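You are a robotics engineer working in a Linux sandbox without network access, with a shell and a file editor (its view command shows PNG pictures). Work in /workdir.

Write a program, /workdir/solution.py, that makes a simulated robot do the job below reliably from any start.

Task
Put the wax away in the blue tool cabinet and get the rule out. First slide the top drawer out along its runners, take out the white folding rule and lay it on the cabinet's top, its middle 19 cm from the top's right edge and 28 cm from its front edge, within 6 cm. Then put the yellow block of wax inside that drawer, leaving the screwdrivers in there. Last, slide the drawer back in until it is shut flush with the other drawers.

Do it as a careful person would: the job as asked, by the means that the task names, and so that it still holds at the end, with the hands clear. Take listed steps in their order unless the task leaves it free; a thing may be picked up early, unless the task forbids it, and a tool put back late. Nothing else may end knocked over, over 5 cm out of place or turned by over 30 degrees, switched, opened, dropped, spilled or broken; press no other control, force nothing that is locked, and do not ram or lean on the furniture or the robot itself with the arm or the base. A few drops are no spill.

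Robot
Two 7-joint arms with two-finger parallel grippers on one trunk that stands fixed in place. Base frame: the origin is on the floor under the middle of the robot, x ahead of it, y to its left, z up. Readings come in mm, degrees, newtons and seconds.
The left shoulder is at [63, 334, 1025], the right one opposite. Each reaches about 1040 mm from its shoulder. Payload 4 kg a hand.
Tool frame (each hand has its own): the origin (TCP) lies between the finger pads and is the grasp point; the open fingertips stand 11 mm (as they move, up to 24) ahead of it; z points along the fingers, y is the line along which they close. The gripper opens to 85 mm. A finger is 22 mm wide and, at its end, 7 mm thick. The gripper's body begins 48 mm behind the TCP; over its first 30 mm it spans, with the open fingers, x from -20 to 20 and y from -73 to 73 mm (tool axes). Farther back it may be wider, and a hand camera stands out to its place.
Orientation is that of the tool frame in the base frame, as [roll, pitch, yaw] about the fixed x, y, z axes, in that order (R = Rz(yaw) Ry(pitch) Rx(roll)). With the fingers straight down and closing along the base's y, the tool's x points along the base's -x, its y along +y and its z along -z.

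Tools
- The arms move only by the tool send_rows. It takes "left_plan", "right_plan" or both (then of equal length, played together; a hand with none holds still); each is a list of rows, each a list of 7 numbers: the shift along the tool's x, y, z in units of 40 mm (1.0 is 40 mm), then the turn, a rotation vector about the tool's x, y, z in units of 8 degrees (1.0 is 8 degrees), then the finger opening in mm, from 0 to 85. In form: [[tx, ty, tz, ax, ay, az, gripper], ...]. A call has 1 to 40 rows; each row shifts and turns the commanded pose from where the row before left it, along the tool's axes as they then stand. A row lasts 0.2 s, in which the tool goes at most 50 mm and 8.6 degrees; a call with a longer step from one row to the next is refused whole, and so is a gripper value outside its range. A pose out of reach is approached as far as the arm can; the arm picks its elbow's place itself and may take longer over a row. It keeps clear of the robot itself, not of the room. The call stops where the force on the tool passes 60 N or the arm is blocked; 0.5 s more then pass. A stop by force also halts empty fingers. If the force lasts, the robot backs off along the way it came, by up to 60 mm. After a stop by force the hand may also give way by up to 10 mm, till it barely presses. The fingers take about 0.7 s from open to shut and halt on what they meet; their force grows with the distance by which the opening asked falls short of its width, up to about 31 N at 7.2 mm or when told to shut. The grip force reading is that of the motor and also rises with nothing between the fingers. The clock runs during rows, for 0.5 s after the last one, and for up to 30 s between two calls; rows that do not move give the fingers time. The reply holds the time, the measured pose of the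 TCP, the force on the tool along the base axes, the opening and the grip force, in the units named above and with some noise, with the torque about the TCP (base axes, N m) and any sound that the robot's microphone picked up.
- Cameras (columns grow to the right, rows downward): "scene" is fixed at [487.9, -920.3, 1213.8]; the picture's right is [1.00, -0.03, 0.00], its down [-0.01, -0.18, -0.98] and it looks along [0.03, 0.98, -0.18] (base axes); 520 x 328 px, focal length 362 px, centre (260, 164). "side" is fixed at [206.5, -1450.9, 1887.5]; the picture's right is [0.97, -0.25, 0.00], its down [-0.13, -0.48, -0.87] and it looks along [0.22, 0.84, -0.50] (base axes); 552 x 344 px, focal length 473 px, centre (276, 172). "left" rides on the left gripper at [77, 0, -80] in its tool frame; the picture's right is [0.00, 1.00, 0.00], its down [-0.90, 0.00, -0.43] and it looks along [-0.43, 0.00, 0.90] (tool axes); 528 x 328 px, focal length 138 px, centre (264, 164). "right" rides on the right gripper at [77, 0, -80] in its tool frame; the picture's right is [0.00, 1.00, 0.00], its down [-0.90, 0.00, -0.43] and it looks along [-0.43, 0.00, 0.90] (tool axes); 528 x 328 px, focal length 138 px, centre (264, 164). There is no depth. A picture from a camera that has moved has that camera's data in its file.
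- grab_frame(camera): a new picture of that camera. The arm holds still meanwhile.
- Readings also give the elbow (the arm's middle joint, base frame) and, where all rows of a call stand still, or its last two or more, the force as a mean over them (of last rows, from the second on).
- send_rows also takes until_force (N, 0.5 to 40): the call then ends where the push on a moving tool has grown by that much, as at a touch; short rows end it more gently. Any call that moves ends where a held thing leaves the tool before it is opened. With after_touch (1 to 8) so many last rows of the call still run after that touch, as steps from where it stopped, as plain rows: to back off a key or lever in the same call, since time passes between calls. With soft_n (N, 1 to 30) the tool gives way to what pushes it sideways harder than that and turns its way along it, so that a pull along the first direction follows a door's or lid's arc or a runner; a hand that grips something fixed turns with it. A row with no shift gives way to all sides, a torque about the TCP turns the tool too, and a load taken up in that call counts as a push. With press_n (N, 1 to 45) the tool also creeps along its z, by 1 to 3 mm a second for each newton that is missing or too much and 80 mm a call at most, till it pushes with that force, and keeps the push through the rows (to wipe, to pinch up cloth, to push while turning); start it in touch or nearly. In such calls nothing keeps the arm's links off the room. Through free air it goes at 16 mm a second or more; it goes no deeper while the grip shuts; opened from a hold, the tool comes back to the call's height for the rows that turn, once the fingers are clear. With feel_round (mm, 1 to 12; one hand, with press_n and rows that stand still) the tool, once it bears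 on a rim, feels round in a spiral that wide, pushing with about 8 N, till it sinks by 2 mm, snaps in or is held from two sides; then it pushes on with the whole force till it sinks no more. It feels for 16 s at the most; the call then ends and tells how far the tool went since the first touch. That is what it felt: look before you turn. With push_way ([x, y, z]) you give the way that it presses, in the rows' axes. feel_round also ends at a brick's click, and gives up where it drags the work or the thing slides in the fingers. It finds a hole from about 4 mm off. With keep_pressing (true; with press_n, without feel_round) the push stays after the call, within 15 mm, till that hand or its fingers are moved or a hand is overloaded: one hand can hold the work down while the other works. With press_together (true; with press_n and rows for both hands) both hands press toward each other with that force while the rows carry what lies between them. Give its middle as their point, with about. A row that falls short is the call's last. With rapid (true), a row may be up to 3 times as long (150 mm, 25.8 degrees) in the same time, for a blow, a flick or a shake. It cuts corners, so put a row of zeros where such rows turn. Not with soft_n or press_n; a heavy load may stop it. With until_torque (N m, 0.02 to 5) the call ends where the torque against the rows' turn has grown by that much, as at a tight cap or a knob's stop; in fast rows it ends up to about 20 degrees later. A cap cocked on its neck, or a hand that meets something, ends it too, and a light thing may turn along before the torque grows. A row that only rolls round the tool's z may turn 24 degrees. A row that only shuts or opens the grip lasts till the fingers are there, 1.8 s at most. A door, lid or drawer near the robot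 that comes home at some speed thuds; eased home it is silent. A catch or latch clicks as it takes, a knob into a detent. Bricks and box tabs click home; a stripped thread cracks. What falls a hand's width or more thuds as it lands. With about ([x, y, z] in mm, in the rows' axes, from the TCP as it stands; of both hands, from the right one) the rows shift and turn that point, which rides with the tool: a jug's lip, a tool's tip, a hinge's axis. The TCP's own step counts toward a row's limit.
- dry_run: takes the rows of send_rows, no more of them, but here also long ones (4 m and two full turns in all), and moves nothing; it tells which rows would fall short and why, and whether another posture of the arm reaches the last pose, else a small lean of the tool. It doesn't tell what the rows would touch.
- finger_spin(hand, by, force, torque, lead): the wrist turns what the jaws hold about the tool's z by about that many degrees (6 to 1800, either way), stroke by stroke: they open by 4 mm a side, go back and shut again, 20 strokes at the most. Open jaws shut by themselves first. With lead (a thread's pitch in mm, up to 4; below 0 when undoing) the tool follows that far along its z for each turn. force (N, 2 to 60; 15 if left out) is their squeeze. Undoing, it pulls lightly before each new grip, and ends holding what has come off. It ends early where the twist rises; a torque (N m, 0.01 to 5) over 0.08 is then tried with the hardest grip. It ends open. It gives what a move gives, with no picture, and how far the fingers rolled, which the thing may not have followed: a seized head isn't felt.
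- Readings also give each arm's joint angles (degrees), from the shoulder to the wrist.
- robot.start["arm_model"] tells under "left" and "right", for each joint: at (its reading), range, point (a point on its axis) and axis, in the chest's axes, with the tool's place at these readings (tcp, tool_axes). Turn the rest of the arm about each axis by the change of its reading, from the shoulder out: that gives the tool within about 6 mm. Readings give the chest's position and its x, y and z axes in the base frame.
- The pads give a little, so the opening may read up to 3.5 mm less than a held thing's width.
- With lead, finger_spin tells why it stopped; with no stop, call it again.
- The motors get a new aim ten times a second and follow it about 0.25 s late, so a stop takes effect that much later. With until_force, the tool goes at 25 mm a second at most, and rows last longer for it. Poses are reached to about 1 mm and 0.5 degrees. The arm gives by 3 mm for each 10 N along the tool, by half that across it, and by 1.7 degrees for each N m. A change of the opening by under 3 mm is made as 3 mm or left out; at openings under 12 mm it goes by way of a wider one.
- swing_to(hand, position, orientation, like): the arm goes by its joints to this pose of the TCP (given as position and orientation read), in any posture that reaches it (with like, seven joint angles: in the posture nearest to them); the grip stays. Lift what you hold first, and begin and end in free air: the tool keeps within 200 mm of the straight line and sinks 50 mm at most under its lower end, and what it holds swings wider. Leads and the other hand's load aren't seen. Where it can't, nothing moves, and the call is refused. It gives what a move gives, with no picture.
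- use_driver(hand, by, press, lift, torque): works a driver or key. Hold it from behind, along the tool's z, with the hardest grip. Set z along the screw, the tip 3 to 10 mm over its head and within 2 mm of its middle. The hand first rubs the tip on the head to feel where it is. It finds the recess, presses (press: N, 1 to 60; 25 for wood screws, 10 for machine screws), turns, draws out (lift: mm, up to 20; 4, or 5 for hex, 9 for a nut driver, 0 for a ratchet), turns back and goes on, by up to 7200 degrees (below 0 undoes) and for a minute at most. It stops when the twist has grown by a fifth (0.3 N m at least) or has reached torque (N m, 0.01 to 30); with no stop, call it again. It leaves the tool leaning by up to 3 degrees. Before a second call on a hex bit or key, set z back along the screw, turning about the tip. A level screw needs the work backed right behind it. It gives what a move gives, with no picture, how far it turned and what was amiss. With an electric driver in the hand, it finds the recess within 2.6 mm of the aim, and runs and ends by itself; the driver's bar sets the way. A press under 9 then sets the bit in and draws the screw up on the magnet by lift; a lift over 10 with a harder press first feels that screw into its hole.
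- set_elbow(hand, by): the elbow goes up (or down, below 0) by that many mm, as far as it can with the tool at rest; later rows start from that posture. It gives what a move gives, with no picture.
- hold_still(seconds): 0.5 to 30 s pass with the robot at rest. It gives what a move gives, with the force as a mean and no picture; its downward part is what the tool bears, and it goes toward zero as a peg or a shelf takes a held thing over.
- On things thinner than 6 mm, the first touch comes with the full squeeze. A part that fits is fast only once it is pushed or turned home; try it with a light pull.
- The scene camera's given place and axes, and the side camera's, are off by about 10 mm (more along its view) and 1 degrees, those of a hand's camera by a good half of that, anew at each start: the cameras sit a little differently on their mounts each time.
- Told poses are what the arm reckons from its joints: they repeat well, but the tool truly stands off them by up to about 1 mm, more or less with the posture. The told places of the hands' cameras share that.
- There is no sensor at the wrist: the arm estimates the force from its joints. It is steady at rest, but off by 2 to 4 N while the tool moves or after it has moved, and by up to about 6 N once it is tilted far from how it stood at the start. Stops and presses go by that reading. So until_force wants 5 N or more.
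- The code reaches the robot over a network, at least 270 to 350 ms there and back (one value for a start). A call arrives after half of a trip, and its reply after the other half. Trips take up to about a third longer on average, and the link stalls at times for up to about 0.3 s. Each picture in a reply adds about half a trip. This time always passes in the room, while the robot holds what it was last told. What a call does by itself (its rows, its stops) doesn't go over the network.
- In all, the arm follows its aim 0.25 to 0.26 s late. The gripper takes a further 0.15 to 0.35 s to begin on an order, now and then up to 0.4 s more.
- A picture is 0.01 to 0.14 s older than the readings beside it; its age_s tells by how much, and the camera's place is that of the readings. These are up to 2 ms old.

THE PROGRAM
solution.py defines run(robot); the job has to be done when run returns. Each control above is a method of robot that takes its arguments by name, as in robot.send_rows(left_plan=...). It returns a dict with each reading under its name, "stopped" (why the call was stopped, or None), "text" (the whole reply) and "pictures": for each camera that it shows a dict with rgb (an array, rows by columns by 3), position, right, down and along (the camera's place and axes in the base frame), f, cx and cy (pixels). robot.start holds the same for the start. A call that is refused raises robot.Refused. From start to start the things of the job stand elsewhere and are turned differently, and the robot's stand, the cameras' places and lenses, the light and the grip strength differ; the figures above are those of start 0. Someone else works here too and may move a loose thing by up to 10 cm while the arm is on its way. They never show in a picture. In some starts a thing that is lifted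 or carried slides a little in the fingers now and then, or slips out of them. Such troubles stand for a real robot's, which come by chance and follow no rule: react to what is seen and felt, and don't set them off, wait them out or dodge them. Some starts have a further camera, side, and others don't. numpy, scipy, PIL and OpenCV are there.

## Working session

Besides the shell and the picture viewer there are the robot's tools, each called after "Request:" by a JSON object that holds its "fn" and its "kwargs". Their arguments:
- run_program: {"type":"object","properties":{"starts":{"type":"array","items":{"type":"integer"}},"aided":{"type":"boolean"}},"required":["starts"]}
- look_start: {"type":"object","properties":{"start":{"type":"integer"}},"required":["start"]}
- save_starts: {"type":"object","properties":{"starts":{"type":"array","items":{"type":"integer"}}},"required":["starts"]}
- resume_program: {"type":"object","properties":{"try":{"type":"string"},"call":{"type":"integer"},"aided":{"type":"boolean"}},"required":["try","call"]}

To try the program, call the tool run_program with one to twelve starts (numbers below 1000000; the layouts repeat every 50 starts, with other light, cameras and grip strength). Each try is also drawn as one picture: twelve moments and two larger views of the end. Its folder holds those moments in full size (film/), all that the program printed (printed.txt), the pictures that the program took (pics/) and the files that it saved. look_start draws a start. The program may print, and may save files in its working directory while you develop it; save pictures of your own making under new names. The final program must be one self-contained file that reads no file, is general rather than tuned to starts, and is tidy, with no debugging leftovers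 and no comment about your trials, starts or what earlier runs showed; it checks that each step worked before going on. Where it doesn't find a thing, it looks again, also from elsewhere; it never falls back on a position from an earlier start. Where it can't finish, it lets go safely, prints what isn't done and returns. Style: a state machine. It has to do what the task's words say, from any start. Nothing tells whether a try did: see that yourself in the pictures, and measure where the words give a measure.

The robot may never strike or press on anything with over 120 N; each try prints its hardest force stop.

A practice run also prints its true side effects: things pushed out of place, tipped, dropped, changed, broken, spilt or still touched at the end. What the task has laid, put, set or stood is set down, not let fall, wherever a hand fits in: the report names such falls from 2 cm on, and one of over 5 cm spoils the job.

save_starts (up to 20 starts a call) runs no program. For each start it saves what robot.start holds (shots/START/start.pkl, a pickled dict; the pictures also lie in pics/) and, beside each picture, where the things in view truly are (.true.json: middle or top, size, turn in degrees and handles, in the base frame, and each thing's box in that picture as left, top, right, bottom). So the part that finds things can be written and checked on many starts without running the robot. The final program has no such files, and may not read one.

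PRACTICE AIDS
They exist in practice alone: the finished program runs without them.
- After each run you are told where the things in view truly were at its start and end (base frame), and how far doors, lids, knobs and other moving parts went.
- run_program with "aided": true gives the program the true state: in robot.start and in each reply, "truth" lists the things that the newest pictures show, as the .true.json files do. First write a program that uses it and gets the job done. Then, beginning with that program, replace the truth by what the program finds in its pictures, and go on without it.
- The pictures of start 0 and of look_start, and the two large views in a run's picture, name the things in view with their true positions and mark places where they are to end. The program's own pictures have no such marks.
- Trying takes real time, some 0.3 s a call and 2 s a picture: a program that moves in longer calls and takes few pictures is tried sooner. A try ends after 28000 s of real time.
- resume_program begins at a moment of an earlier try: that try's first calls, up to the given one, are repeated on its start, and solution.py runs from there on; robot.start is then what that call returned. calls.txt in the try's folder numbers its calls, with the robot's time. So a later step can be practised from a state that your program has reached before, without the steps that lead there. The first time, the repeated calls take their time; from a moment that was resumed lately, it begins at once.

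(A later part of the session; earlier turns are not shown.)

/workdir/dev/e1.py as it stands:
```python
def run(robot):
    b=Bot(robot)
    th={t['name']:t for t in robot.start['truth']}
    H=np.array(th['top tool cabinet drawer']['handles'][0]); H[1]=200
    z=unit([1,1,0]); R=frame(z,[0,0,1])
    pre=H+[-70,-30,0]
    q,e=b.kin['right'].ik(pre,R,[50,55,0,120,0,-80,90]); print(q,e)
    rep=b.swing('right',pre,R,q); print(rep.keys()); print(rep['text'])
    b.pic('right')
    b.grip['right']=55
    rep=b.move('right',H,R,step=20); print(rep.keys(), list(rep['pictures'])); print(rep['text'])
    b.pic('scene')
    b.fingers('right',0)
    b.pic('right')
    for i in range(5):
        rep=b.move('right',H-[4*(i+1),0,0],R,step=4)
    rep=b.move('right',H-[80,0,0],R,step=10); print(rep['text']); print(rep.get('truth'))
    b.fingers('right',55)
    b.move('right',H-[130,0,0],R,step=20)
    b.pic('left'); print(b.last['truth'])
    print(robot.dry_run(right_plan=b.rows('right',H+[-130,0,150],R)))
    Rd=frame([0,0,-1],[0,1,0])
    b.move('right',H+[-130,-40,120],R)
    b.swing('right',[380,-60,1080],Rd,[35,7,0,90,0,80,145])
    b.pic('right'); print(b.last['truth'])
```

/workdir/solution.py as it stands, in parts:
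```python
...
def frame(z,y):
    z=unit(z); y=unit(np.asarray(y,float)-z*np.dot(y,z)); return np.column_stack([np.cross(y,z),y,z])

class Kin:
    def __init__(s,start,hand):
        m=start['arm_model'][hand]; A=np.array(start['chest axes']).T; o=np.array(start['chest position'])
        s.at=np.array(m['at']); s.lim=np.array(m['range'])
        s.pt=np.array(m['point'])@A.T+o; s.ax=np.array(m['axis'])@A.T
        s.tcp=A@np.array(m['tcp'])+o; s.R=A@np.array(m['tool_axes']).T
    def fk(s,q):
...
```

```bash
cd /workdir; cat > dev/t3.py <<'E'
import cv2,numpy as np,pickle,glob
from scipy.spatial.transform import Rotation as Rot
def ortho(p,pos,rpy,ax):
    R=Rot.from_euler('xyz',rpy,degrees=True).as_matrix()
    a,z=np.meshgrid(np.arange(-130,130,.6),np.arange(-380,40,.6))
    P=np.array(pos)+a[...,None]*R[:,ax]+z[...,None]*R[:,2]-p['position']
    d=P@p['along']; u=p['cx']+p['f']*(P@p['right'])/d-.5; v=p['cy']+p['f']*(P@p['down'])/d-.5
    im=cv2.remap(p['rgb'][...,::-1],u.astype('f4'),v.astype('f4'),cv2.INTER_CUBIC); im=((im/255.)**.6*255).astype('u1')
    for t in range(-100,101,50): cv2.line(im,(int((t+130)/.6),0),(int((t+130)/.6),700),(0,200,0),1); cv2.putText(im,str(t),(int((t+130)/.6),12),0,.4,(0,0,255))
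    for t in range(-350,1,50): cv2.line(im,(0,int((t+380)/.6)),(500,int((t+380)/.6)),(0,200,0),1); cv2.putText(im,str(t),(0,int((t+380)/.6)),0,.4,(0,0,255))
    return im
L=lambda f:pickle.load(open(f,'rb'))
s=L('shots/4/start.pkl'); s2=L('shots/11/start.pkl')
cv2.imwrite('view/z.png',np.hstack([ortho(L('runs/004_start0/shot_01_scene.pkl')['pictures']['scene'],[450.3,-448.5,1200.5],[180,0,180],0),
 ortho(s2['pictures']['scene'],s2['right_position'],s2['right_orientation'],0),
 ortho(L('runs/003_start0/shot_02_scene.pkl')['pictures']['scene'],[458.4, 200.4, 911.7],[90.9, -0.5, 135.2],1)]))
print(L('runs/004_start0/shot_01_scene.pkl')['text'])
E
python3 dev/t3.py
```

```text
taken
```

View /workdir/view/z.png

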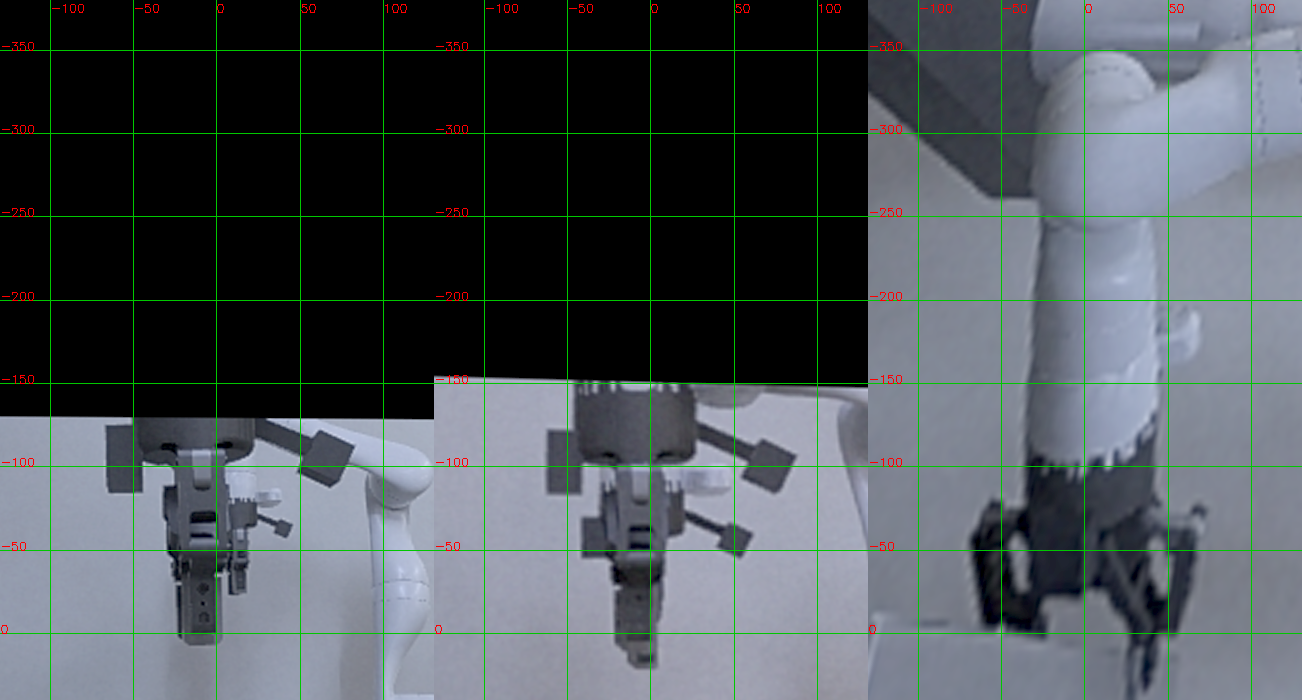

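```bash
cd /workdir; mkdir -p src; cat > src/00_head.py <<'E'
"""Fetch the folding rule from the tool cabinet's top drawer and put the wax away in it.

Lengths are in mm, angles in degrees and forces in N. Poses are 4x4 matrices in the base frame.
The cabinet's own frame stands on the floor under the middle of its front: x leads into the
cabinet, y to its left and z up.
"""
import itertools
from dataclasses import dataclass

import cv2
import numpy as np
from scipy import ndimage, optimize
from scipy.spatial.transform import Rotation

HANDS = ("left", "right")
X, Y, Z = np.eye(3)

# The cabinet.
TOP_WIDTH, TOP_DEPTH = 680.0, 460.0
MAT_Z, RIM_Z, RIM_WIDTH = 960.0, 968.0, 12.0
RAIL_LENGTH, RAIL_DEPTH, RAIL_HEIGHT, RAIL_Z = 580.0, 34.0, 24.0, 916.0
PANEL_WIDTH, PANEL_THICKNESS, PANEL_TOP_Z = 630.0, 20.0, 930.0
TRAY_WIDTH, TRAY_Z = 580.0, 799.0
WIDEST_OPENING = 320.0

# Where the rule belongs, in the cabinet's frame.
RULE_GOAL = np.array([280.0, 190.0 - TOP_WIDTH / 2])

# The hand.
WRIST_LENGTH = 310.0
WIDE_OPEN = 85.0
TRAVEL_Z = 1110.0


class Setback(Exception):
    """A step has not worked."""
E
cat > src/10_geometry.py <<'E'


# ---------------------------------------------------------------------------- geometry

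def turn(axis, degrees):
    """The pose that turns about a unit axis through the origin."""
    pose = np.eye(4)
    pose[:3, :3] = cv2.Rodrigues(np.radians(degrees) * np.asarray(axis, float))[0]
    return pose


def shift(x=0.0, y=0.0, z=0.0):
    pose = np.eye(4)
    pose[:3, 3] = x, y, z
    return pose


def inverse(pose):
    return np.linalg.inv(pose)


def apply(pose, points):
    return np.asarray(points, float) @ pose[:3, :3].T + pose[:3, 3]


def rotation_vector(matrix):
    return Rotation.from_matrix(matrix[:3, :3]).as_rotvec(degrees=True)


def heading(vector):
    return np.degrees(np.arctan2(vector[1], vector[0]))


def gap(a, b):
    """Distance and angle between two poses."""
    step = inverse(a) @ b
    return np.linalg.norm(step[:3, 3]), np.linalg.norm(rotation_vector(step))


def line(a, b, step=30.0):
    """Evenly spaced poses on the straight way from a to b, without a."""
    distance, angle = gap(a, b)
    count = max(1, int(np.ceil(max(distance / step, angle / 7.0))))
    spin = rotation_vector(inverse(a) @ b)
    return [shift(*(b[:3, 3] - a[:3, 3]) * k / count) @ a @ turn(spin, k / count)
            for k in range(1, count + 1)]


FINGERS_DOWN = turn(X, 180)
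CUBE = np.array(list(itertools.product((-0.5, 0.5), repeat=3)))


@dataclass
class Box:
    pose: np.ndarray
    size: np.ndarray

    @classmethod
    def spanning(cls, xs, ys, zs, frame=np.eye(4)):
        spans = np.array([xs, ys, zs], float)
        return cls(frame @ shift(*spans.mean(axis=1)), np.ptp(spans, axis=1))

    @property
    def middle(self):
        return self.pose[:3, 3]

    def corners(self):
        return apply(self.pose, CUBE * self.size)

    def surface(self, spacing=12.0):
        """A grid of points on the faces."""
        axes = [np.linspace(-0.5, 0.5, int(np.ceil(s / spacing)) + 1) for s in self.size]
        grid = np.stack(np.meshgrid(*axes), axis=-1).reshape(-1, 3)
        return apply(self.pose, grid[np.abs(grid).max(axis=1) > 0.499] * self.size)

    def distance(self, points):
        """Signed distance of each point from the box."""
        over = np.abs((points - self.middle) @ self.pose[:3, :3]) - self.size / 2
        return np.linalg.norm(np.maximum(over, 0), axis=-1) + np.minimum(over.max(axis=-1), 0)


def clearance(points, obstacles):
    return min((obstacle.distance(points).min() for obstacle in obstacles), default=np.inf)
E
cat > src/20_arm.py <<'E'


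# ---------------------------------------------------------------------------- the arms

def fingertip_reach(opening):
    """How far the fingertips stand ahead of the TCP."""
    return np.interp(opening, (0, 20, 40, 60, 85), (24, 23.5, 22, 18.5, 11))


def hand_outline(opening):
    """Points on the surface of the hand, in the tool frame."""
    tip, half = fingertip_reach(opening), opening / 2
    boxes = [Box.spanning((-20, 20), (-half - 32, half + 32), (tip - 70, tip - 52)),
             Box.spanning((-20, 20), (-64 - opening / 9, 64 + opening / 9), (-100, tip - 70)),
             Box.spanning((-58, -30), (-20, 20), (-125, -80)),
             Box.spanning((55, 97), (-16, 16), (-122, -74)),
             Box.spanning((30, 80), (-48, 48), (-170, -135))]
    for side in (-1, 1):
        boxes += [Box.spanning((-11, 11), (side * half, side * (half + 8)), (tip - 36, tip)),
                  Box.spanning((-14, 14), (side * half, side * (half + 22)), (tip - 52, tip - 36))]
    barrel = [(42 * np.cos(a), 42 * np.sin(a), z)
              for a in np.radians(np.arange(0, 360, 20)) for z in np.arange(-270, -84, 12)]
    return np.vstack([box.surface() for box in boxes] + [barrel])


class Kinematics:
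    """One arm's joints: foretells how it follows a path and lays out paths that suit it."""

    def __init__(self, start, hand):
        model = start["arm_model"][hand]
        chest = shift(*start["chest position"])
        chest[:3, :3] = np.transpose(start["chest axes"])
        self.rest = np.array(model["at"])
        self.low, self.high = np.transpose(model["range"])
        self.points = apply(chest, model["point"])
        self.axes = np.array(model["axis"]) @ chest[:3, :3].T
        self.axes /= np.linalg.norm(self.axes, axis=1, keepdims=True)
        self.tool = chest @ shift(*model["tcp"])
        self.tool[:3, :3] = Rotation.from_matrix(
            chest[:3, :3] @ np.transpose(model["tool_axes"])).as_matrix()
        self.shoulder = np.array([*self.points[0, :2], self.points[1, 2]])

    def forward(self, joints):
        """The tool's pose, and a point on and the direction of each joint's axis."""
        pose, points, axes = np.eye(4), [], []
        for point, axis, angle in zip(self.points, self.axes, joints - self.rest):
            points.append(apply(pose, point))
            axes.append(pose[:3, :3] @ axis)
            link = turn(axis, angle)
            link[:3, 3] = point - link[:3, :3] @ point
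            pose = pose @ link
        return pose @ self.tool, np.array(points), np.array(axes)

    def step(self, joints, pose, rounds=8):
        """The joints after the least motion that reaches the pose; None if there is none."""
        for _ in range(rounds):
            tool, points, axes = self.forward(joints)
            error = np.r_[(pose[:3, 3] - tool[:3, 3]) / 300,
                          cv2.Rodrigues(pose[:3, :3] @ tool[:3, :3].T)[0].ravel()]
            if np.abs(error).max() < 3e-3:
                return joints
            jacobian = np.vstack([np.cross(axes, tool[:3, 3] - points).T / 300, axes.T])
            move = jacobian.T @ np.linalg.solve(jacobian @ jacobian.T + 1e-3 * np.eye(6), error)
            move *= min(1.0, 0.4 / np.abs(move).max())
            joints = np.clip(joints + np.degrees(move), self.low, self.high)
        return None

    def follow(self, joints, path):
        """The joints at the end of a path; None if the arm would fall short on it."""
        for pose in path:
            if joints is not None:
                joints = self.step(joints, pose)
        return joints

    def posture(self, pose):
        """The joints that reach the pose with the elbow up; None if it is out of reach."""
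        wrist = apply(pose, -WRIST_LENGTH * Z) - self.shoulder
        upper, fore = np.linalg.norm(np.diff(self.points[1::2], axis=0), axis=1)
        span = np.linalg.norm(wrist)
        if not upper - fore < span < upper + fore:
            return None
        elbow = np.arccos((span ** 2 - upper ** 2 - fore ** 2) / (2 * upper * fore))
        lean = np.arccos(wrist[2] / span) - np.arcsin(fore * np.sin(elbow) / span)
        joints = np.array([heading(wrist) * np.sign(self.axes[0, 2]), np.degrees(lean), 0,
                           np.degrees(elbow), 0, 0, 0])
        tool, _, axes = self.forward(joints)
        basis = np.column_stack([np.cross(axes[5], axes[4]), axes[5], axes[4]])
        rest = basis.T @ pose[:3, :3] @ tool[:3, :3].T @ basis
        side = 1.0 if rest[0, 2] >= 0 else -1.0
        joints[4] = heading(side * rest[:2, 2])
        joints[5] = side * np.degrees(np.arccos(np.clip(rest[2, 2], -1, 1)))
        joints[6] = heading(side * rest[2, :2] * (-1, 1)) * np.sign(axes[6] @ axes[4])
        return self.step(joints, pose) if self.slack(joints) > -5 else None

    def slack(self, joints):
        """How far the joints are from their nearest limit."""
        if joints is None:
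            return -np.inf
        return min((joints - self.low).min(), (self.high - joints).min())

    def limbs(self, joints):
        """Points along the middle of the upper arm and the forearm."""
        _, points, _ = self.forward(joints)
        return np.vstack([np.linspace(points[1], points[3], 12)[4:],
                          np.linspace(points[3], points[5], 10)])

    def to_polar(self, pose):
        """Bearing, distance and height seen from the shoulder; the tool's lean and its roll."""
        offset = pose[:3, 3] - self.shoulder
        local = turn(Z, -heading(offset)) @ pose
        axis = np.cross(-Z, local[:3, 2])
        lean = axis / max(np.linalg.norm(axis), 1e-9) * np.degrees(
            np.arctan2(np.linalg.norm(axis), -local[2, 2]))
        roll = heading((turn(lean, -1) @ local)[:3, 0])
        return np.array([heading(offset), np.hypot(*offset[:2]), pose[2, 3], *lean[:2], roll])

    def from_polar(self, polar):
        bearing, distance, height, lean_x, lean_y, roll = polar
        return (shift(*self.shoulder[:2]) @ turn(Z, bearing) @ shift(distance, 0, height)
                @ turn((lean_x, lean_y, 0), 1) @ turn(Z, roll) @ FINGERS_DOWN)

    def arc(self, a, b, step=40.0):
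        """Poses from a to b on a way round the shoulder that doesn't wind up the wrist."""
        knots = [self.from_polar(p) for p in np.linspace(self.to_polar(a), self.to_polar(b), 5)]
        distance, angle = np.max([gap(p, q) for p, q in zip(knots, knots[1:])], axis=0)
        count = max(1, int(np.ceil(4 * max(distance / step, angle / 7.0))))
        return [self.from_polar(p)
                for p in np.linspace(self.to_polar(a), self.to_polar(b), count + 1)[1:]]


class Arm:
    """Moves one arm and keeps its newest readings."""

    def __init__(self, robot, hand):
        self.robot, self.hand = robot, hand
        self.model = Kinematics(robot.start, hand)
        self.read(robot.start)
        self.opening = min(self.width, WIDE_OPEN)

    def read(self, reply):
        self.pose = shift(*reply[f"{self.hand}_position"])
        self.pose[:3, :3] = Rotation.from_euler(
            "xyz", reply[f"{self.hand}_orientation"], degrees=True).as_matrix()
        self.joints = np.array(reply[f"{self.hand}_joint angles"])
        self.force = np.array(reply[f"{self.hand}_ft_force"])
        self.width = reply[f"{self.hand}_width"]
        trace(self, reply)  # DEV
        return reply

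    def send(self, path, **options):
        """Run through the poses; returns why the arm stopped early, or None."""
        rows = []
        for before, after in zip([self.pose] + path, path):
            step = inverse(before) @ after
            rows.append(np.r_[step[:3, 3] / 40, rotation_vector(step) / 8, self.opening].tolist())
        for first in range(0, len(rows), 40):
            plan = {f"{self.hand}_plan": rows[first:first + 40]}
            reply = self.read(self.robot.send_rows(**plan, **options))
            if reply["stopped"]:
                return reply["stopped"]
            if "out of reach" in reply["text"]:
                raise Setback(f"the {self.hand} arm fell short")
        return None

    def run(self, path, **options):
        """Run through the poses, which is to happen without a stop."""
        stopped = self.send(path, **options)
        if stopped:
            raise Setback(stopped)

    def move(self, pose, step=30.0, **options):
        self.run(line(self.pose, pose, step), **options)

    def settle(self, pose):
        """Make up for what a long move has missed."""
        distance, angle = gap(self.pose, pose)
        if distance > 1.5 or angle > 0.8:
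            self.move(pose)

    def travel(self, pose, step=40.0):
        self.run(self.model.arc(self.pose, pose, step))
        self.settle(pose)

    def swing(self, pose):
        """Go to a pose nearby by the joints, into the posture with the elbow up."""
        like = self.model.posture(pose)
        if like is None:
            raise Setback(f"the {self.hand} arm has no posture for its next pose")
        angles = Rotation.from_matrix(pose[:3, :3]).as_euler("xyz", degrees=True)
        reply = self.read(self.robot.swing_to(hand=self.hand, position=pose[:3, 3].tolist(),
                                              orientation=angles.tolist(), like=like.tolist()))
        if reply["stopped"]:
            raise Setback(reply["stopped"])

    def raise_elbow(self):
        """Bring the elbow back up if it has wandered off to one side."""
        upright = self.model.posture(self.pose)
        if upright is not None:
            elbows = [self.model.forward(joints)[1][3] for joints in (self.joints, upright)]
            if np.linalg.norm(elbows[0] - elbows[1]) > 60:
                self.swing(self.pose)

    def grip(self, opening, **options):
        self.opening = opening
        return self.send([self.pose] * 2, **options)
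E
cat > dev/trace.py <<'E'


import pickle, sys
np.set_printoptions(suppress=True, linewidth=200, precision=1)
TRUTH = {}
def trace(arm, reply):
    h = arm.hand
    for t in reply.get('truth', []): TRUTH[t['name']] = t
    f = sys._getframe(2); names = []
    while f and len(names) < 4:
        names.append(f.f_code.co_name); f = f.f_back
    extra = [l[:170] for l in reply['text'].split('\n') if not l.startswith(('left_', 'right_', 'chest', 'time', 'left joints', 'right joints', 'stops so far'))]
    r = lambda k: [round(x) for x in reply[h + k]]
    print(' ', reply['time_s'], h[0], '<'.join(n for n in names if n not in ('send', 'run')), reply[h + '_position'], r('_orientation'), 'F', r('_ft_force'), 'w', reply[h + '_width'], 'q', r('_joint angles'), *extra)
SHOTS = [0]
def keep(reply, tag, **more):
    SHOTS[0] += 1
    for t in reply.get('truth', []): TRUTH[t['name']] = t
    pickle.dump(dict(reply, **more), open(f'shot_{SHOTS[0]:02d}_{tag}.pkl', 'wb'))
E
cat > dev/e3.py <<'E'

def furniture(C, s):
    return [Box.spanning((0,TOP_DEPTH),(-340,340),(0,RIM_Z),C), Box.spanning((-s-RAIL_DEPTH,0),(-315,315),(780,PANEL_TOP_Z),C)]
def plan_rail(arms, C):
    best=[]
    out=hand_outline(55)
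    for arm in arms.values():
        for v in range(-240,241,40):
            for yaw in range(-50,51,10):
                for roll in (90,-90):
                    g=C@shift(-RAIL_DEPTH+2,v,RAIL_Z)@turn(Y,10)@turn(Z,yaw)@turn(Y,90)@turn(Z,roll)
                    if clearance(apply(g,out),furniture(C,0)[:1])<6: continue
                    qs=[arm.model.posture(shift(*(-d*C[:3,0]))@g) for d in (0,140)]
                    sl=min(arm.model.slack(q) for q in qs)
                    if sl<4: continue
                    w=apply(shift(*(-140*C[:3,0]))@g,-WRIST_LENGTH*Z)
                    if w[0]<70: continue
                    best.append((min(sl,15)-0.2*max(abs(q[4]) for q in qs)-abs(v)*0.01,arm.hand,v,yaw,roll,g))
    best.sort(key=lambda b:-b[0]); print([b[:5] for b in best[:3]],len(best))
    return arms[best[0][1]],best[0][-1]
def run(robot):
    arms={h:Arm(robot,h) for h in HANDS}
    t=TRUTH['tool cabinet top']; C=shift(*t['top'][:2])@turn(Z,t['yaw']+90)@shift(-230)
    def pic(arm,tag): keep(robot.grab_frame(camera=arm.hand),tag,pose=arm.pose,width=arm.width,C=C)
    arm,g=plan_rail(arms,C); m=arm.model
    for a in arms.values():
        sg=1 if a.hand=='left' else -1
        if a is not arm:
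            a.travel(a.model.from_polar([30*sg,310,1150,0,0,-90*sg*-1 if 0 else np.sign(a.model.to_polar(a.pose)[5])*90])); a.raise_elbow()
    # survey
    v0=np.clip(apply(inverse(C),m.shoulder)[1],-120,120)
    sr=np.sign(m.to_polar(arm.pose)[5])
    for roll,u,v in ((sr*140,60,v0),(sr*70,80,v0/2),(0,60,v0)):
        p=m.to_polar(C@shift(u,v,1170)@FINGERS_DOWN); p[5]=roll
        for lean in range(0,50,5):
            p[4]=-lean
            if m.slack(m.posture(m.from_polar(p)))>8: break
        arm.travel(m.from_polar(p)); pic(arm,'survey')
    back=lambda d: shift(*(-d*C[:3,0]))
    pre=back(60)@g
    pp=m.to_polar(pre)
    A=m.from_polar([pp[0],520,1120,0,-45,pp[5]]); B=m.from_polar([pp[0],580,1100,0,-80,pp[5]])
    print(m.posture(A),m.posture(B))
    arm.travel(A); arm.raise_elbow(); arm.swing(B); arm.travel(shift(z=120)@pre); arm.opening=55; arm.move(pre); arm.settle(pre); pic(arm,'rail')
    arm.move(g,10); arm.grip(0,soft_n=5)
    arm.move(back(95)@arm.pose,10,soft_n=8)
    arm.grip(55); arm.move(back(45)@arm.pose,15); arm.move(shift(z=120)@back(-20)@arm.pose); arm.travel(B); arm.raise_elbow(); arm.swing(A)
    s=95
    posts=np.array([[*a.model.shoulder[:2],880] for a in arms.values()])
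    smax=WIDEST_OPENING
    for k in np.arange(95,WIDEST_OPENING+1,5):
        bx=[Box.spanning((-k,0),(-315,315),(780,930),C),Box.spanning((-k-RAIL_DEPTH,0),(-290,290),(780,930),C)]
        if clearance(posts,bx)<60: smax=k-5; break
    print('smax',smax)
    best=[]
    for v in range(-240,241,20):
        for roll in (90,-90):
            g=C@shift(-s-7,v,920)@turn(Z,roll)@FINGERS_DOWN
            sl=min(m.slack(m.posture(T@g)) for T in (np.eye(4),back(smax-s),shift(z=150),shift(z=150)@back(smax-s)))
            best.append((min(sl,25)-abs(v)*.02-0.03*abs(m.to_polar(g)[5]-pp[5]),v,roll,g))
    best.sort(key=lambda b:-b[0]); print([b[:3] for b in best[:3]]); g=best[0][-1]
    arm.opening=85; arm.travel(shift(z=170)@g); arm.raise_elbow(); pic(arm,'ajar'); arm.move(shift(z=35)@g); arm.move(g,5,until_force=10); arm.grip(0,soft_n=5)
    arm.move(back(smax-s)@arm.pose,15,soft_n=8); arm.grip(85); arm.move(shift(z=120)@arm.pose)
    for roll,v,z in ((90,-150,1040),(90,0,1040),(0,-60,1100)):
        T=C@shift(-smax/2-(60 if roll==0 else 0),v,z)@turn(Z,roll*np.sign(best[0][2]))@FINGERS_DOWN
        if m.slack(m.posture(T))>3: arm.travel(T); pic(arm,'open')
    keep(robot.grab_frame(camera='scene'),'scene')
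    for n in TRUTH:
        t=TRUTH[n]
        if 'rule' in n or 'screw' in n: print('ITEM',n,apply(inverse(C),t['centre'])+[TRUTH['top tool cabinet drawer']['now'],0,0],round((t['yaw']-heading(C[:3,0])+90)%180-90),t['size'])
E
cat src/00_head.py src/10_geometry.py src/20_arm.py dev/trace.py dev/e3.py > solution.py
cat > dev/t4.py <<'E'
exec(open('solution.py').read())
import json,time
for i in (0,3,4,23,27):
    class R: start=pickle.load(open(f'shots/{i}/start.pkl','rb'))
    arms={h:Arm(R,h) for h in HANDS}
    for a in arms.values(): print(a.model.posture(a.pose),a.model.to_polar(a.pose),gap(a.pose,a.model.from_polar(a.model.to_polar(a.pose))))
    t=[t for t in json.load(open(f'shots/{i}/pics/000_scene.true.json'))['things'] if 'top' in t][0]
    C=shift(*t['top'][:2])@turn(Z,t['yaw']+90)@shift(-230)
    t0=time.time(); arm,g=plan_rail(arms,C); m=arm.model; pp=m.to_polar(g); print(time.time()-t0,pp,m.posture(g))
    A=m.from_polar([pp[0],520,1120,0,-45,pp[5]]); B=m.from_polar([pp[0],580,1100,0,-80,pp[5]]); print(m.posture(A),m.posture(B))
E
python3 dev/t4.py
```

```text
  0.0 l __init__<<module> [321.2, 197.4, 1226.6] [180, 0, 180] F [0, 0, 0] w 85.1 q [40, -2, 12, 75, 1, 106, 153]
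  0.0 r __init__<<module> [356.1, -119.6, 1171.6] [-180, 0, 180] F [0, 0, 0] w 85.1 q [35, 7, 0, 76, 0, 97, 145]
[ 27.   -1.3   0.1  74.6   0.2 106.5 153.3] [ -26.9  292.8 1226.6    0.2   -0.2 -153.2] (np.float64(5.684341886080802e-14), np.float64(1.4119988557905345e-14))
[ 35.3   7.    0.1  75.9  -0.   97.  144.8] [  35.4  363.4 1171.6   -0.     0.   144.6] (np.float64(0.0), np.float64(1.8077392315143034e-14))
[] 0Traceback (most recent call last):
  File "/workdir/dev/t4.py", line 9, in <module>
    t0=time.time(); arm,g=plan_rail(arms,C); m=arm.model; pp=m.to_polar(g); print(time.time()-t0,pp,m.posture(g))
                          ~~~~~~~~~^^^^^^^^
  File "<string>", line 363, in plan_rail
IndexError: list index out of range
```

```bash
cd /workdir; sed -i 's/-RAIL_DEPTH+2,v/-RAIL_DEPTH-3,v/; s/furniture(C,0)\[:1\])<6/furniture(C,0)[:1])<5/; s/if w\[0\]<70/if w[0]<50/' dev/e3.py; cat src/00_head.py src/10_geometry.py src/20_arm.py dev/trace.py dev/e3.py > solution.py; python3 dev/t4.py | grep -v __init
```

```text
[ 27.   -1.3   0.1  74.6   0.2 106.5 153.3] [ -26.9  292.8 1226.6    0.2   -0.2 -153.2] (np.float64(5.684341886080802e-14), np.float64(1.4119988557905345e-14))
[ 35.3   7.    0.1  75.9  -0.   97.  144.8] [  35.4  363.4 1171.6   -0.     0.   144.6] (np.float64(0.0), np.float64(1.8077392315143034e-14))
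[(np.float64(7.969845196931096), 'right', 120, 50, -90), (np.float64(7.967122321180796), 'right', 120, 50, 90), (np.float64(7.278073785289621), 'right', 160, 50, -90)] 86
0.5135915279388428 [  54.6  675.   916.    -6.1  -83.4 -101.9] [ 57.9  55.4   0.1 120.5  -7.5 -79.5 -97.2]
[  54.4    0.7    0.1  109.1   -0.4   25.1 -101.3] [  54.3   16.8    0.   133.9    0.4  -50.7 -102.1]
[ 22.2  -5.9   0.2  77.1  -0.1 108.7 158. ] [ -22.4  254.8 1234.9   -0.1   -0.  -157.6] (np.float64(6.355287432313019e-14), np.float64(8.348544885564395e-15))
[ 40.2  12.8   0.1  74.8  -0.2  92.4 139.8] [  40.5  407.1 1138.5    0.1    0.   139.5] (np.float64(5.859285502108464e-14), np.float64(7.024162446198424e-15))
[(np.float64(8.623910618407836), 'right', 40, 50, 90), (np.float64(8.622747930967206), 'right', 40, 50, -90), (np.float64(7.917031831656442), 'right', 80, 50, 90)] 86
0.4874258041381836 [ 55.5 691.2 916.   -7.4 -83.3  77.2] [ 59.5  55.6   0.1 117.4  -9.2 -76.6  83.4]
[ 55.4   0.7   0.1 109.1  -0.4  25.2  77.7] [ 55.3  16.7   0.  133.9   0.4 -50.6  77. ]
[ 49.3  24.    0.   58.9  -0.1  97.  130.7] [ -49.5  483.6 1138.5   -0.1   -0.1 -130.5] (np.float64(7.553172887309252e-14), np.float64(3.243391091550648e-14))
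[ -21.8    6.5    0.1   82.6   -0.1   90.8 -158.2] [ -21.5  362.7 1138.     0.1   -0.1 -158.5] (np.float64(2.2737367544323206e-13), np.float64(1.0071850119272405e-14))
[(np.float64(10.226968124184335), 'left', -240, -30, 90), (np.float64(10.225918624958029), 'left', -240, -30, -90), (np.float64(8.258458523089631), 'left', -240, -40, 90)] 258
0.5707242488861084 [-74.6 739.1 916.   -1.  -81.3  94.3] [ 74.   55.3   0.  108.6   1.6 -65.2 -95.5]
[ 74.5   0.7   0.1 109.1  -0.4  25.2 -93.7] [ 74.4  16.7   0.  133.9   0.4 -50.7 -94.5]
[ 36.2   8.4   0.1  73.7  -0.   97.9 143.8] [ -36.4  372.9 1174.7    0.     0.  -143.6] (np.float64(1.4210854715202004e-14), np.float64(1.275793900181081e-14))
[ 30.7   2.5   0.1  74.9  -0.  102.6 149.4] [  30.8  325.2 1204.4    0.    -0.   149.2] (np.float64(6.355287432313019e-14), np.float64(1.5568657741652322e-14))
[(np.float64(10.959957927307633), 'right', 160, 50, 90), (np.float64(10.957532701155914), 'right', 160, 50, -90), (np.float64(10.49312854114889), 'left', -240, -50, 90)] 335
0.5516202449798584 [ 47.7 730.  916.    4.  -83.5  85. ] [ 45.6  56.6   0.  110.2   5.1 -70.4  81.1]
[ 47.6   0.7   0.1 109.1  -0.4  25.1  85.6] [ 47.5  16.7   0.  133.9   0.4 -50.7  84.8]
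[ 44.6  37.4   0.   36.4  -0.  106.3 135.4] [ -44.7  557.  1137.9    0.     0.  -135.3] (np.float64(0.0), np.float64(6.101452805252733e-15))
[ -12.4  -11.6    0.2   81.9    0.1  109.7 -167.4] [ -12.3  211.  1233.6   -0.    -0.  -167.7] (np.float64(0.0), np.float64(3.1437342418856983e-14))
[(np.float64(10.357370099778493), 'left', -240, -30, 90), (np.float64(10.353837838761988), 'left', -240, -30, -90), (np.float64(9.84098193894397), 'left', -200, -20, 90)] 378
0.5347380638122559 [-69.5 761.3 916.   -8.3 -80.9  89.2] [ 65.4  56.4   0.  103.6  11.2 -61.7 -98.9]
[ 69.4   0.7   0.1 109.1  -0.4  25.1 -88.6] [ 69.3  16.7   0.  133.9   0.3 -50.7 -89.3]
```

```bash
cd /workdir; sed -i 's/\[pp\[0\],520,1120,0,-45,pp\[5\]\]/[pp[0],545,1120,0,-53,pp[5]]/; s/\[pp\[0\],580,1100,0,-80,pp\[5\]\]/[pp[0],570,1100,0,-70,pp[5]]/' dev/e3.py; sed -i 's/-abs(v)\*0.01,arm.hand/-abs(v)*0.01-0.01*abs(arm.model.to_polar(g)[5]-arm.model.to_polar(arm.pose)[5]),arm.hand/' dev/e3.py; cat src/00_head.py src/10_geometry.py src/20_arm.py dev/trace.py dev/e3.py > solution.py; echo "    print(' '*3000)" >> solution.py
```

```text
(no output)
```

Request:
{"fn": "run_program", "kwargs": {"starts": [0,4], "aided": true}}

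```text
start 0: the program ran to its end; ended at 71 s after 36 calls; force stops 0; side effects: none; picture: runs/005_start0/film.png
truly, at the start (base frame, mm): top tool cabinet drawer middle [609.0, 100.0, 841.0], slid to 0.0 (shut 0.0, open 375.0); tool cabinet top top [718.0, 100.0, 960.0], turned -90.0 degrees; beeswax block middle [561.0, 125.0, 971.0], turned 82.0 degrees; safety goggles middle [699.0, 315.0, 997.0], turned -75.0 degrees
truly, at the end (base frame, mm): top tool cabinet drawer middle [291.0, 100.0, 841.0], slid to 318.0 (shut 0.0, open 375.0); folding rule middle [309.0, -49.0, 816.0], turned 55.0 degrees; tool cabinet top top [718.0, 100.0, 960.0], turned -90.0 degrees; beeswax block middle [561.0, 125.0, 971.0], turned 82.0 degrees; top tool cabinet drawer inside top [391.0, 100.0, 799.0], turned -90.0 degrees; stubby screwdriver middle [254.0, 289.0, 815.0], turned -65.0 degrees; flat screwdriver middle [474.0, 199.0, 814.0], turned -95.0 degrees; safety goggles middle [699.0, 315.0, 997.0], turned -75.0 degrees
truly, parts that move: top tool cabinet drawer slides from 0 (shut) to 375 (open) mm: 0 at the start, 0 to 318 on the way, 318 at the end; second tool cabinet drawer slides from 0 (shut) to 375 (open) mm: 0 at the start, 0 to 0 on the way, 0 at the end; third tool cabinet drawer slides from 0 (shut) to 375 (open) mm: 0 at the start, 0 to 0 on the way, 0 at the end

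start 4: the program ran to its end; ended at 67 s after 34 calls; force stops 0; side effects: none; picture: runs/005_start4/film.png
truly, at the start (base frame, mm): top tool cabinet drawer middle [537.0, -324.0, 841.0], slid to 0.0 (shut 0.0, open 375.0); tool cabinet top top [614.0, -402.0, 960.0], turned -135.0 degrees; beeswax block middle [497.0, -313.0, 971.0], turned 124.0 degrees; safety goggles middle [761.0, -228.0, 997.0], turned -120.0 degrees
truly, at the end (base frame, mm): top tool cabinet drawer middle [435.0, -223.0, 841.0], slid to 143.3 (shut 0.0, open 375.0); folding rule middle [424.0, -244.0, 816.0], turned -134.0 degrees; tool cabinet top top [614.0, -402.0, 960.0], turned -135.0 degrees; beeswax block middle [497.0, -313.0, 971.0], turned 124.0 degrees; stubby screwdriver middle [543.0, -63.0, 815.0], turned -110.0 degrees; safety goggles middle [761.0, -228.0, 997.0], turned -120.0 degrees
truly, parts that move: top tool cabinet drawer slides from 0 (shut) to 375 (open) mm: 0 at the start, 0 to 143.3 on the way, 143.3 at the end; second tool cabinet drawer slides from 0 (shut) to 375 (open) mm: 0 at the start, 0 to 0 on the way, 0 at the end; third tool cabinet drawer slides from 0 (shut) to 375 (open) mm: 0 at the start, 0 to 0 on the way, 0 at the end
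```

```bash
cd /workdir; sed -e 's/<<module>//; s/<main//; s/ *$//' runs/005_start0/printed.txt | cut -c1-220; grep -h ITEM runs/005_start4/printed.txt; cat > dev/m.py <<'E'
import sys,cv2,numpy as np,pickle,glob
# montage: m.py cols scale gamma files...
cols,sc,gm=int(sys.argv[1]),float(sys.argv[2]),float(sys.argv[3]); ims=[]
for f in sys.argv[4:]:
    im=list(pickle.load(open(f,'rb'))['pictures'].values())[0]['rgb'][...,::-1] if f.endswith('pkl') else cv2.imread(f)
    im=cv2.resize(((im/255.)**gm*255).astype('u1'),(int(528*sc),int(328*sc)),interpolation=cv2.INTER_CUBIC if sc>=1 else cv2.INTER_AREA)
    cv2.putText(im,f.replace('runs/','').replace('shot_','')[:-4],(3,im.shape[0]-5),0,.42,(0,255,255),1); ims.append(im)
while len(ims)%cols: ims.append(ims[0]*0)
cv2.imwrite('view/z.png',np.vstack([np.hstack(ims[k:k+cols]) for k in range(0,len(ims),cols)]))
E
python3 dev/m.py 3 1 1 runs/005_start0/shot_*.pkl runs/005_start4/shot_0[567]*.pkl; python3 -c "
import pickle
print([t for t in pickle.load(open('runs/005_start0/shot_08_open.pkl','rb'))['truth'] if 'inside' in t['name']])"
```

```text
  0.0 l __init__<_run_code [321.2, 197.4, 1226.6] [180, 0, 180] F [0, 0, 0] w 85.1 q [40, -2, 12, 75, 1, 106, 153]
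  0.0 r __init__<_run_code [356.1, -119.6, 1171.6] [-180, 0, 180] F [0, 0, 0] w 85.1 q [35, 7, 0, 76, 0, 97, 145]
[(np.float64(7.302721293076675), 'right', 120, 50, 90), (np.float64(6.59218710565373), 'right', 160, 50, 90), (np.float64(5.851237788915738), 'right', 200, 50, 90)] 86
  4.8 l travel [328.2, 485.4, 1149.7] [180, 0, -60] F [-1, 0, 0] w 85.1 q [8, -2, 37, 89, 1, 93, 89]
  6.9 r travel [548.6, -20.1, 1170.8] [177, 4, 173] F [0, 0, 1] w 85.1 q [32, 39, 1, 27, -1, 109, 141]
  10.2 r travel [567.2, 40.5, 1169.0] [166, -5, 106] F [-2, -1, 0] w 85.1 q [40, 36, 13, 34, -9, 95, 73]
  13.7 r travel [548.5, -20.5, 1171.1] [180, -5, 32] F [-1, -1, 0] w 85.1 q [38, 39, 22, 28, -15, 110, 5]
[ 58.6   2.2  -0.1 114.1  -0.9  10.7  74.8] [ 58.7   9.5  -0.  128.6   0.5 -28.1  73.4]
  18.5 r travel [340.2, 135.4, 1119.5] [128, -13, 139] F [-1, 0, 0] w 85.1 q [58, 2, 0, 114, -2, 11, 76]
  19.5 r move<settle [340.9, 137.3, 1120.2] [128, -13, 139] F [0, 0, 1] w 85.1 q [58, 2, 0, 114, -2, 11, 76]
  22.5 r swing<_run_code [353.0, 158.4, 1100.4] [111, -15, 144] F [-1, 2, 0] w 85.1 q [59, 9, 1, 129, 1, -28, 73]
  24.1 r travel [391.5, 220.2, 1036.0] [97, -8, 139] F [-2, 1, 1] w 85.1 q [74, 35, 10, 127, -17, -64, 82]
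  25.9 r move [391.7, 219.3, 915.9] [96, -8, 140] F [-2, 2, -1] w 55.2 q [73, 55, 9, 126, -16, -82, 75]
  28.4 r move [451.4, 219.5, 915.6] [96, -8, 140] F [-1, 2, -1] w 55.2 q [67, 56, 12, 121, -8, -78, 73]
  30.2 r grip [451.5, 219.5, 918.4] [96, -7, 140] F [-2, 2, 3] w 26.8 q [67, 56, 12, 121, -8, -78, 74]
  33.0 r move [358.7, 219.4, 918.1] [95, -6, 140] F [3, 2, 2] w 26.4 q [78, 56, 8, 128, -22, -85, 77]
  34.8 r grip [355.8, 220.3, 917.1] [96, -6, 140] F [-1, 0, 0] w 55.2 q [78, 56, 8, 128, -22, -85, 76]
  36.4 r move [310.7, 220.0, 916.6] [96, -6, 140] F [-1, 2, 0] w 55.2 q [83, 56, 5, 130, -29, -87, 77]
  38.2 r move [330.7, 219.5, 1036.7] [96, -6, 140] F [-1, 1, 0] w 55.2 q [82, 34, 8, 131, -26, -68, 86]
  39.8 r travel [353.2, 158.0, 1099.5] [111, -15, 143] F [-1, 3, 0] w 55.2 q [60, 9, 1, 129, 0, -28, 73]
  42.8 r swing<_run_code [341.1, 136.8, 1120.8] [128, -13, 139] F [0, 1, 0] w 55.2 q [55, 2, -4, 114, 0, 11, 74]
smax 320.0
[(np.float64(23.901547684180336), 0, 90), (np.float64(23.541177986881348), -20, 90), (np.float64(23.464189858751293), 20, 90)]
  45.7 r travel [385.5, 99.6, 1089.7] [-180, 0, 90] F [0, -1, 0] w 85.1 q [56, 32, 7, 54, -4, 94, 40]
  48.0 r move [386.7, 100.6, 954.8] [180, 0, 90] F [0, 0, 1] w 85.1 q [56, 35, 6, 74, -3, 70, 40]
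  50.2 r move [385.7, 100.0, 919.8] [180, 0, 90] F [-1, 1, 1] w 85.1 q [56, 37, 5, 77, -3, 66, 40]
  52.5 r grip [387.5, 99.9, 920.5] [180, 0, 90] F [-1, 0, 3] w 52.8 q [56, 37, 6, 78, -3, 66, 40]
  56.3 r move [162.3, 99.5, 920.3] [180, 0, 90] F [1, -1, 2] w 53.2 q [77, 25, 1, 99, 0, 56, 14]
  58.1 r grip [160.8, 100.5, 920.1] [-179, 0, 90] F [0, 0, 1] w 85.1 q [76, 25, 0, 98, -1, 56, 15]
  60.0 r move [161.3, 100.1, 1041.2] [-179, -1, 91] F [-1, 0, 0] w 85.1 q [76, 19, 0, 85, -1, 76, 15]
  62.2 r travel [328.5, -50.1, 1039.4] [-180, 0, 90] F [-1, 0, 0] w 85.1 q [53, 12, 9, 95, -2, 74, 46]
  65.0 r travel [327.9, 100.2, 1039.2] [-180, 0, 90] F [0, 0, 0] w 85.1 q [61, 28, 5, 71, -2, 82, 34]
  69.7 r travel [267.8, 39.9, 1100.3] [-180, 0, 0] F [0, 0, 1] w 85.1 q [76, 15, 22, 79, -6, 86, -55]
ITEM folding rule [ 139. -149.  816.] 55 [235.0, 17.0, 34.0]
ITEM stubby screwdriver [ 84. 189. 815.] -65 [95.0, 36.0, 33.0]
ITEM flat screwdriver [304.  99. 814.] 85 [214.0, 34.0, 31.0]

ITEM folding rule [127.2 -22.6 816. ] -89 [235.0, 17.0, 34.0]
ITEM stubby screwdriver [ 83.4 189.5 815. ] -65 [95.0, 36.0, 33.0]
[{'name': 'top tool cabinet drawer inside', 'top': [391.0, 100.0, 799.0], 'size': [600.0, 402.0], 'yaw': -90.0}]
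```

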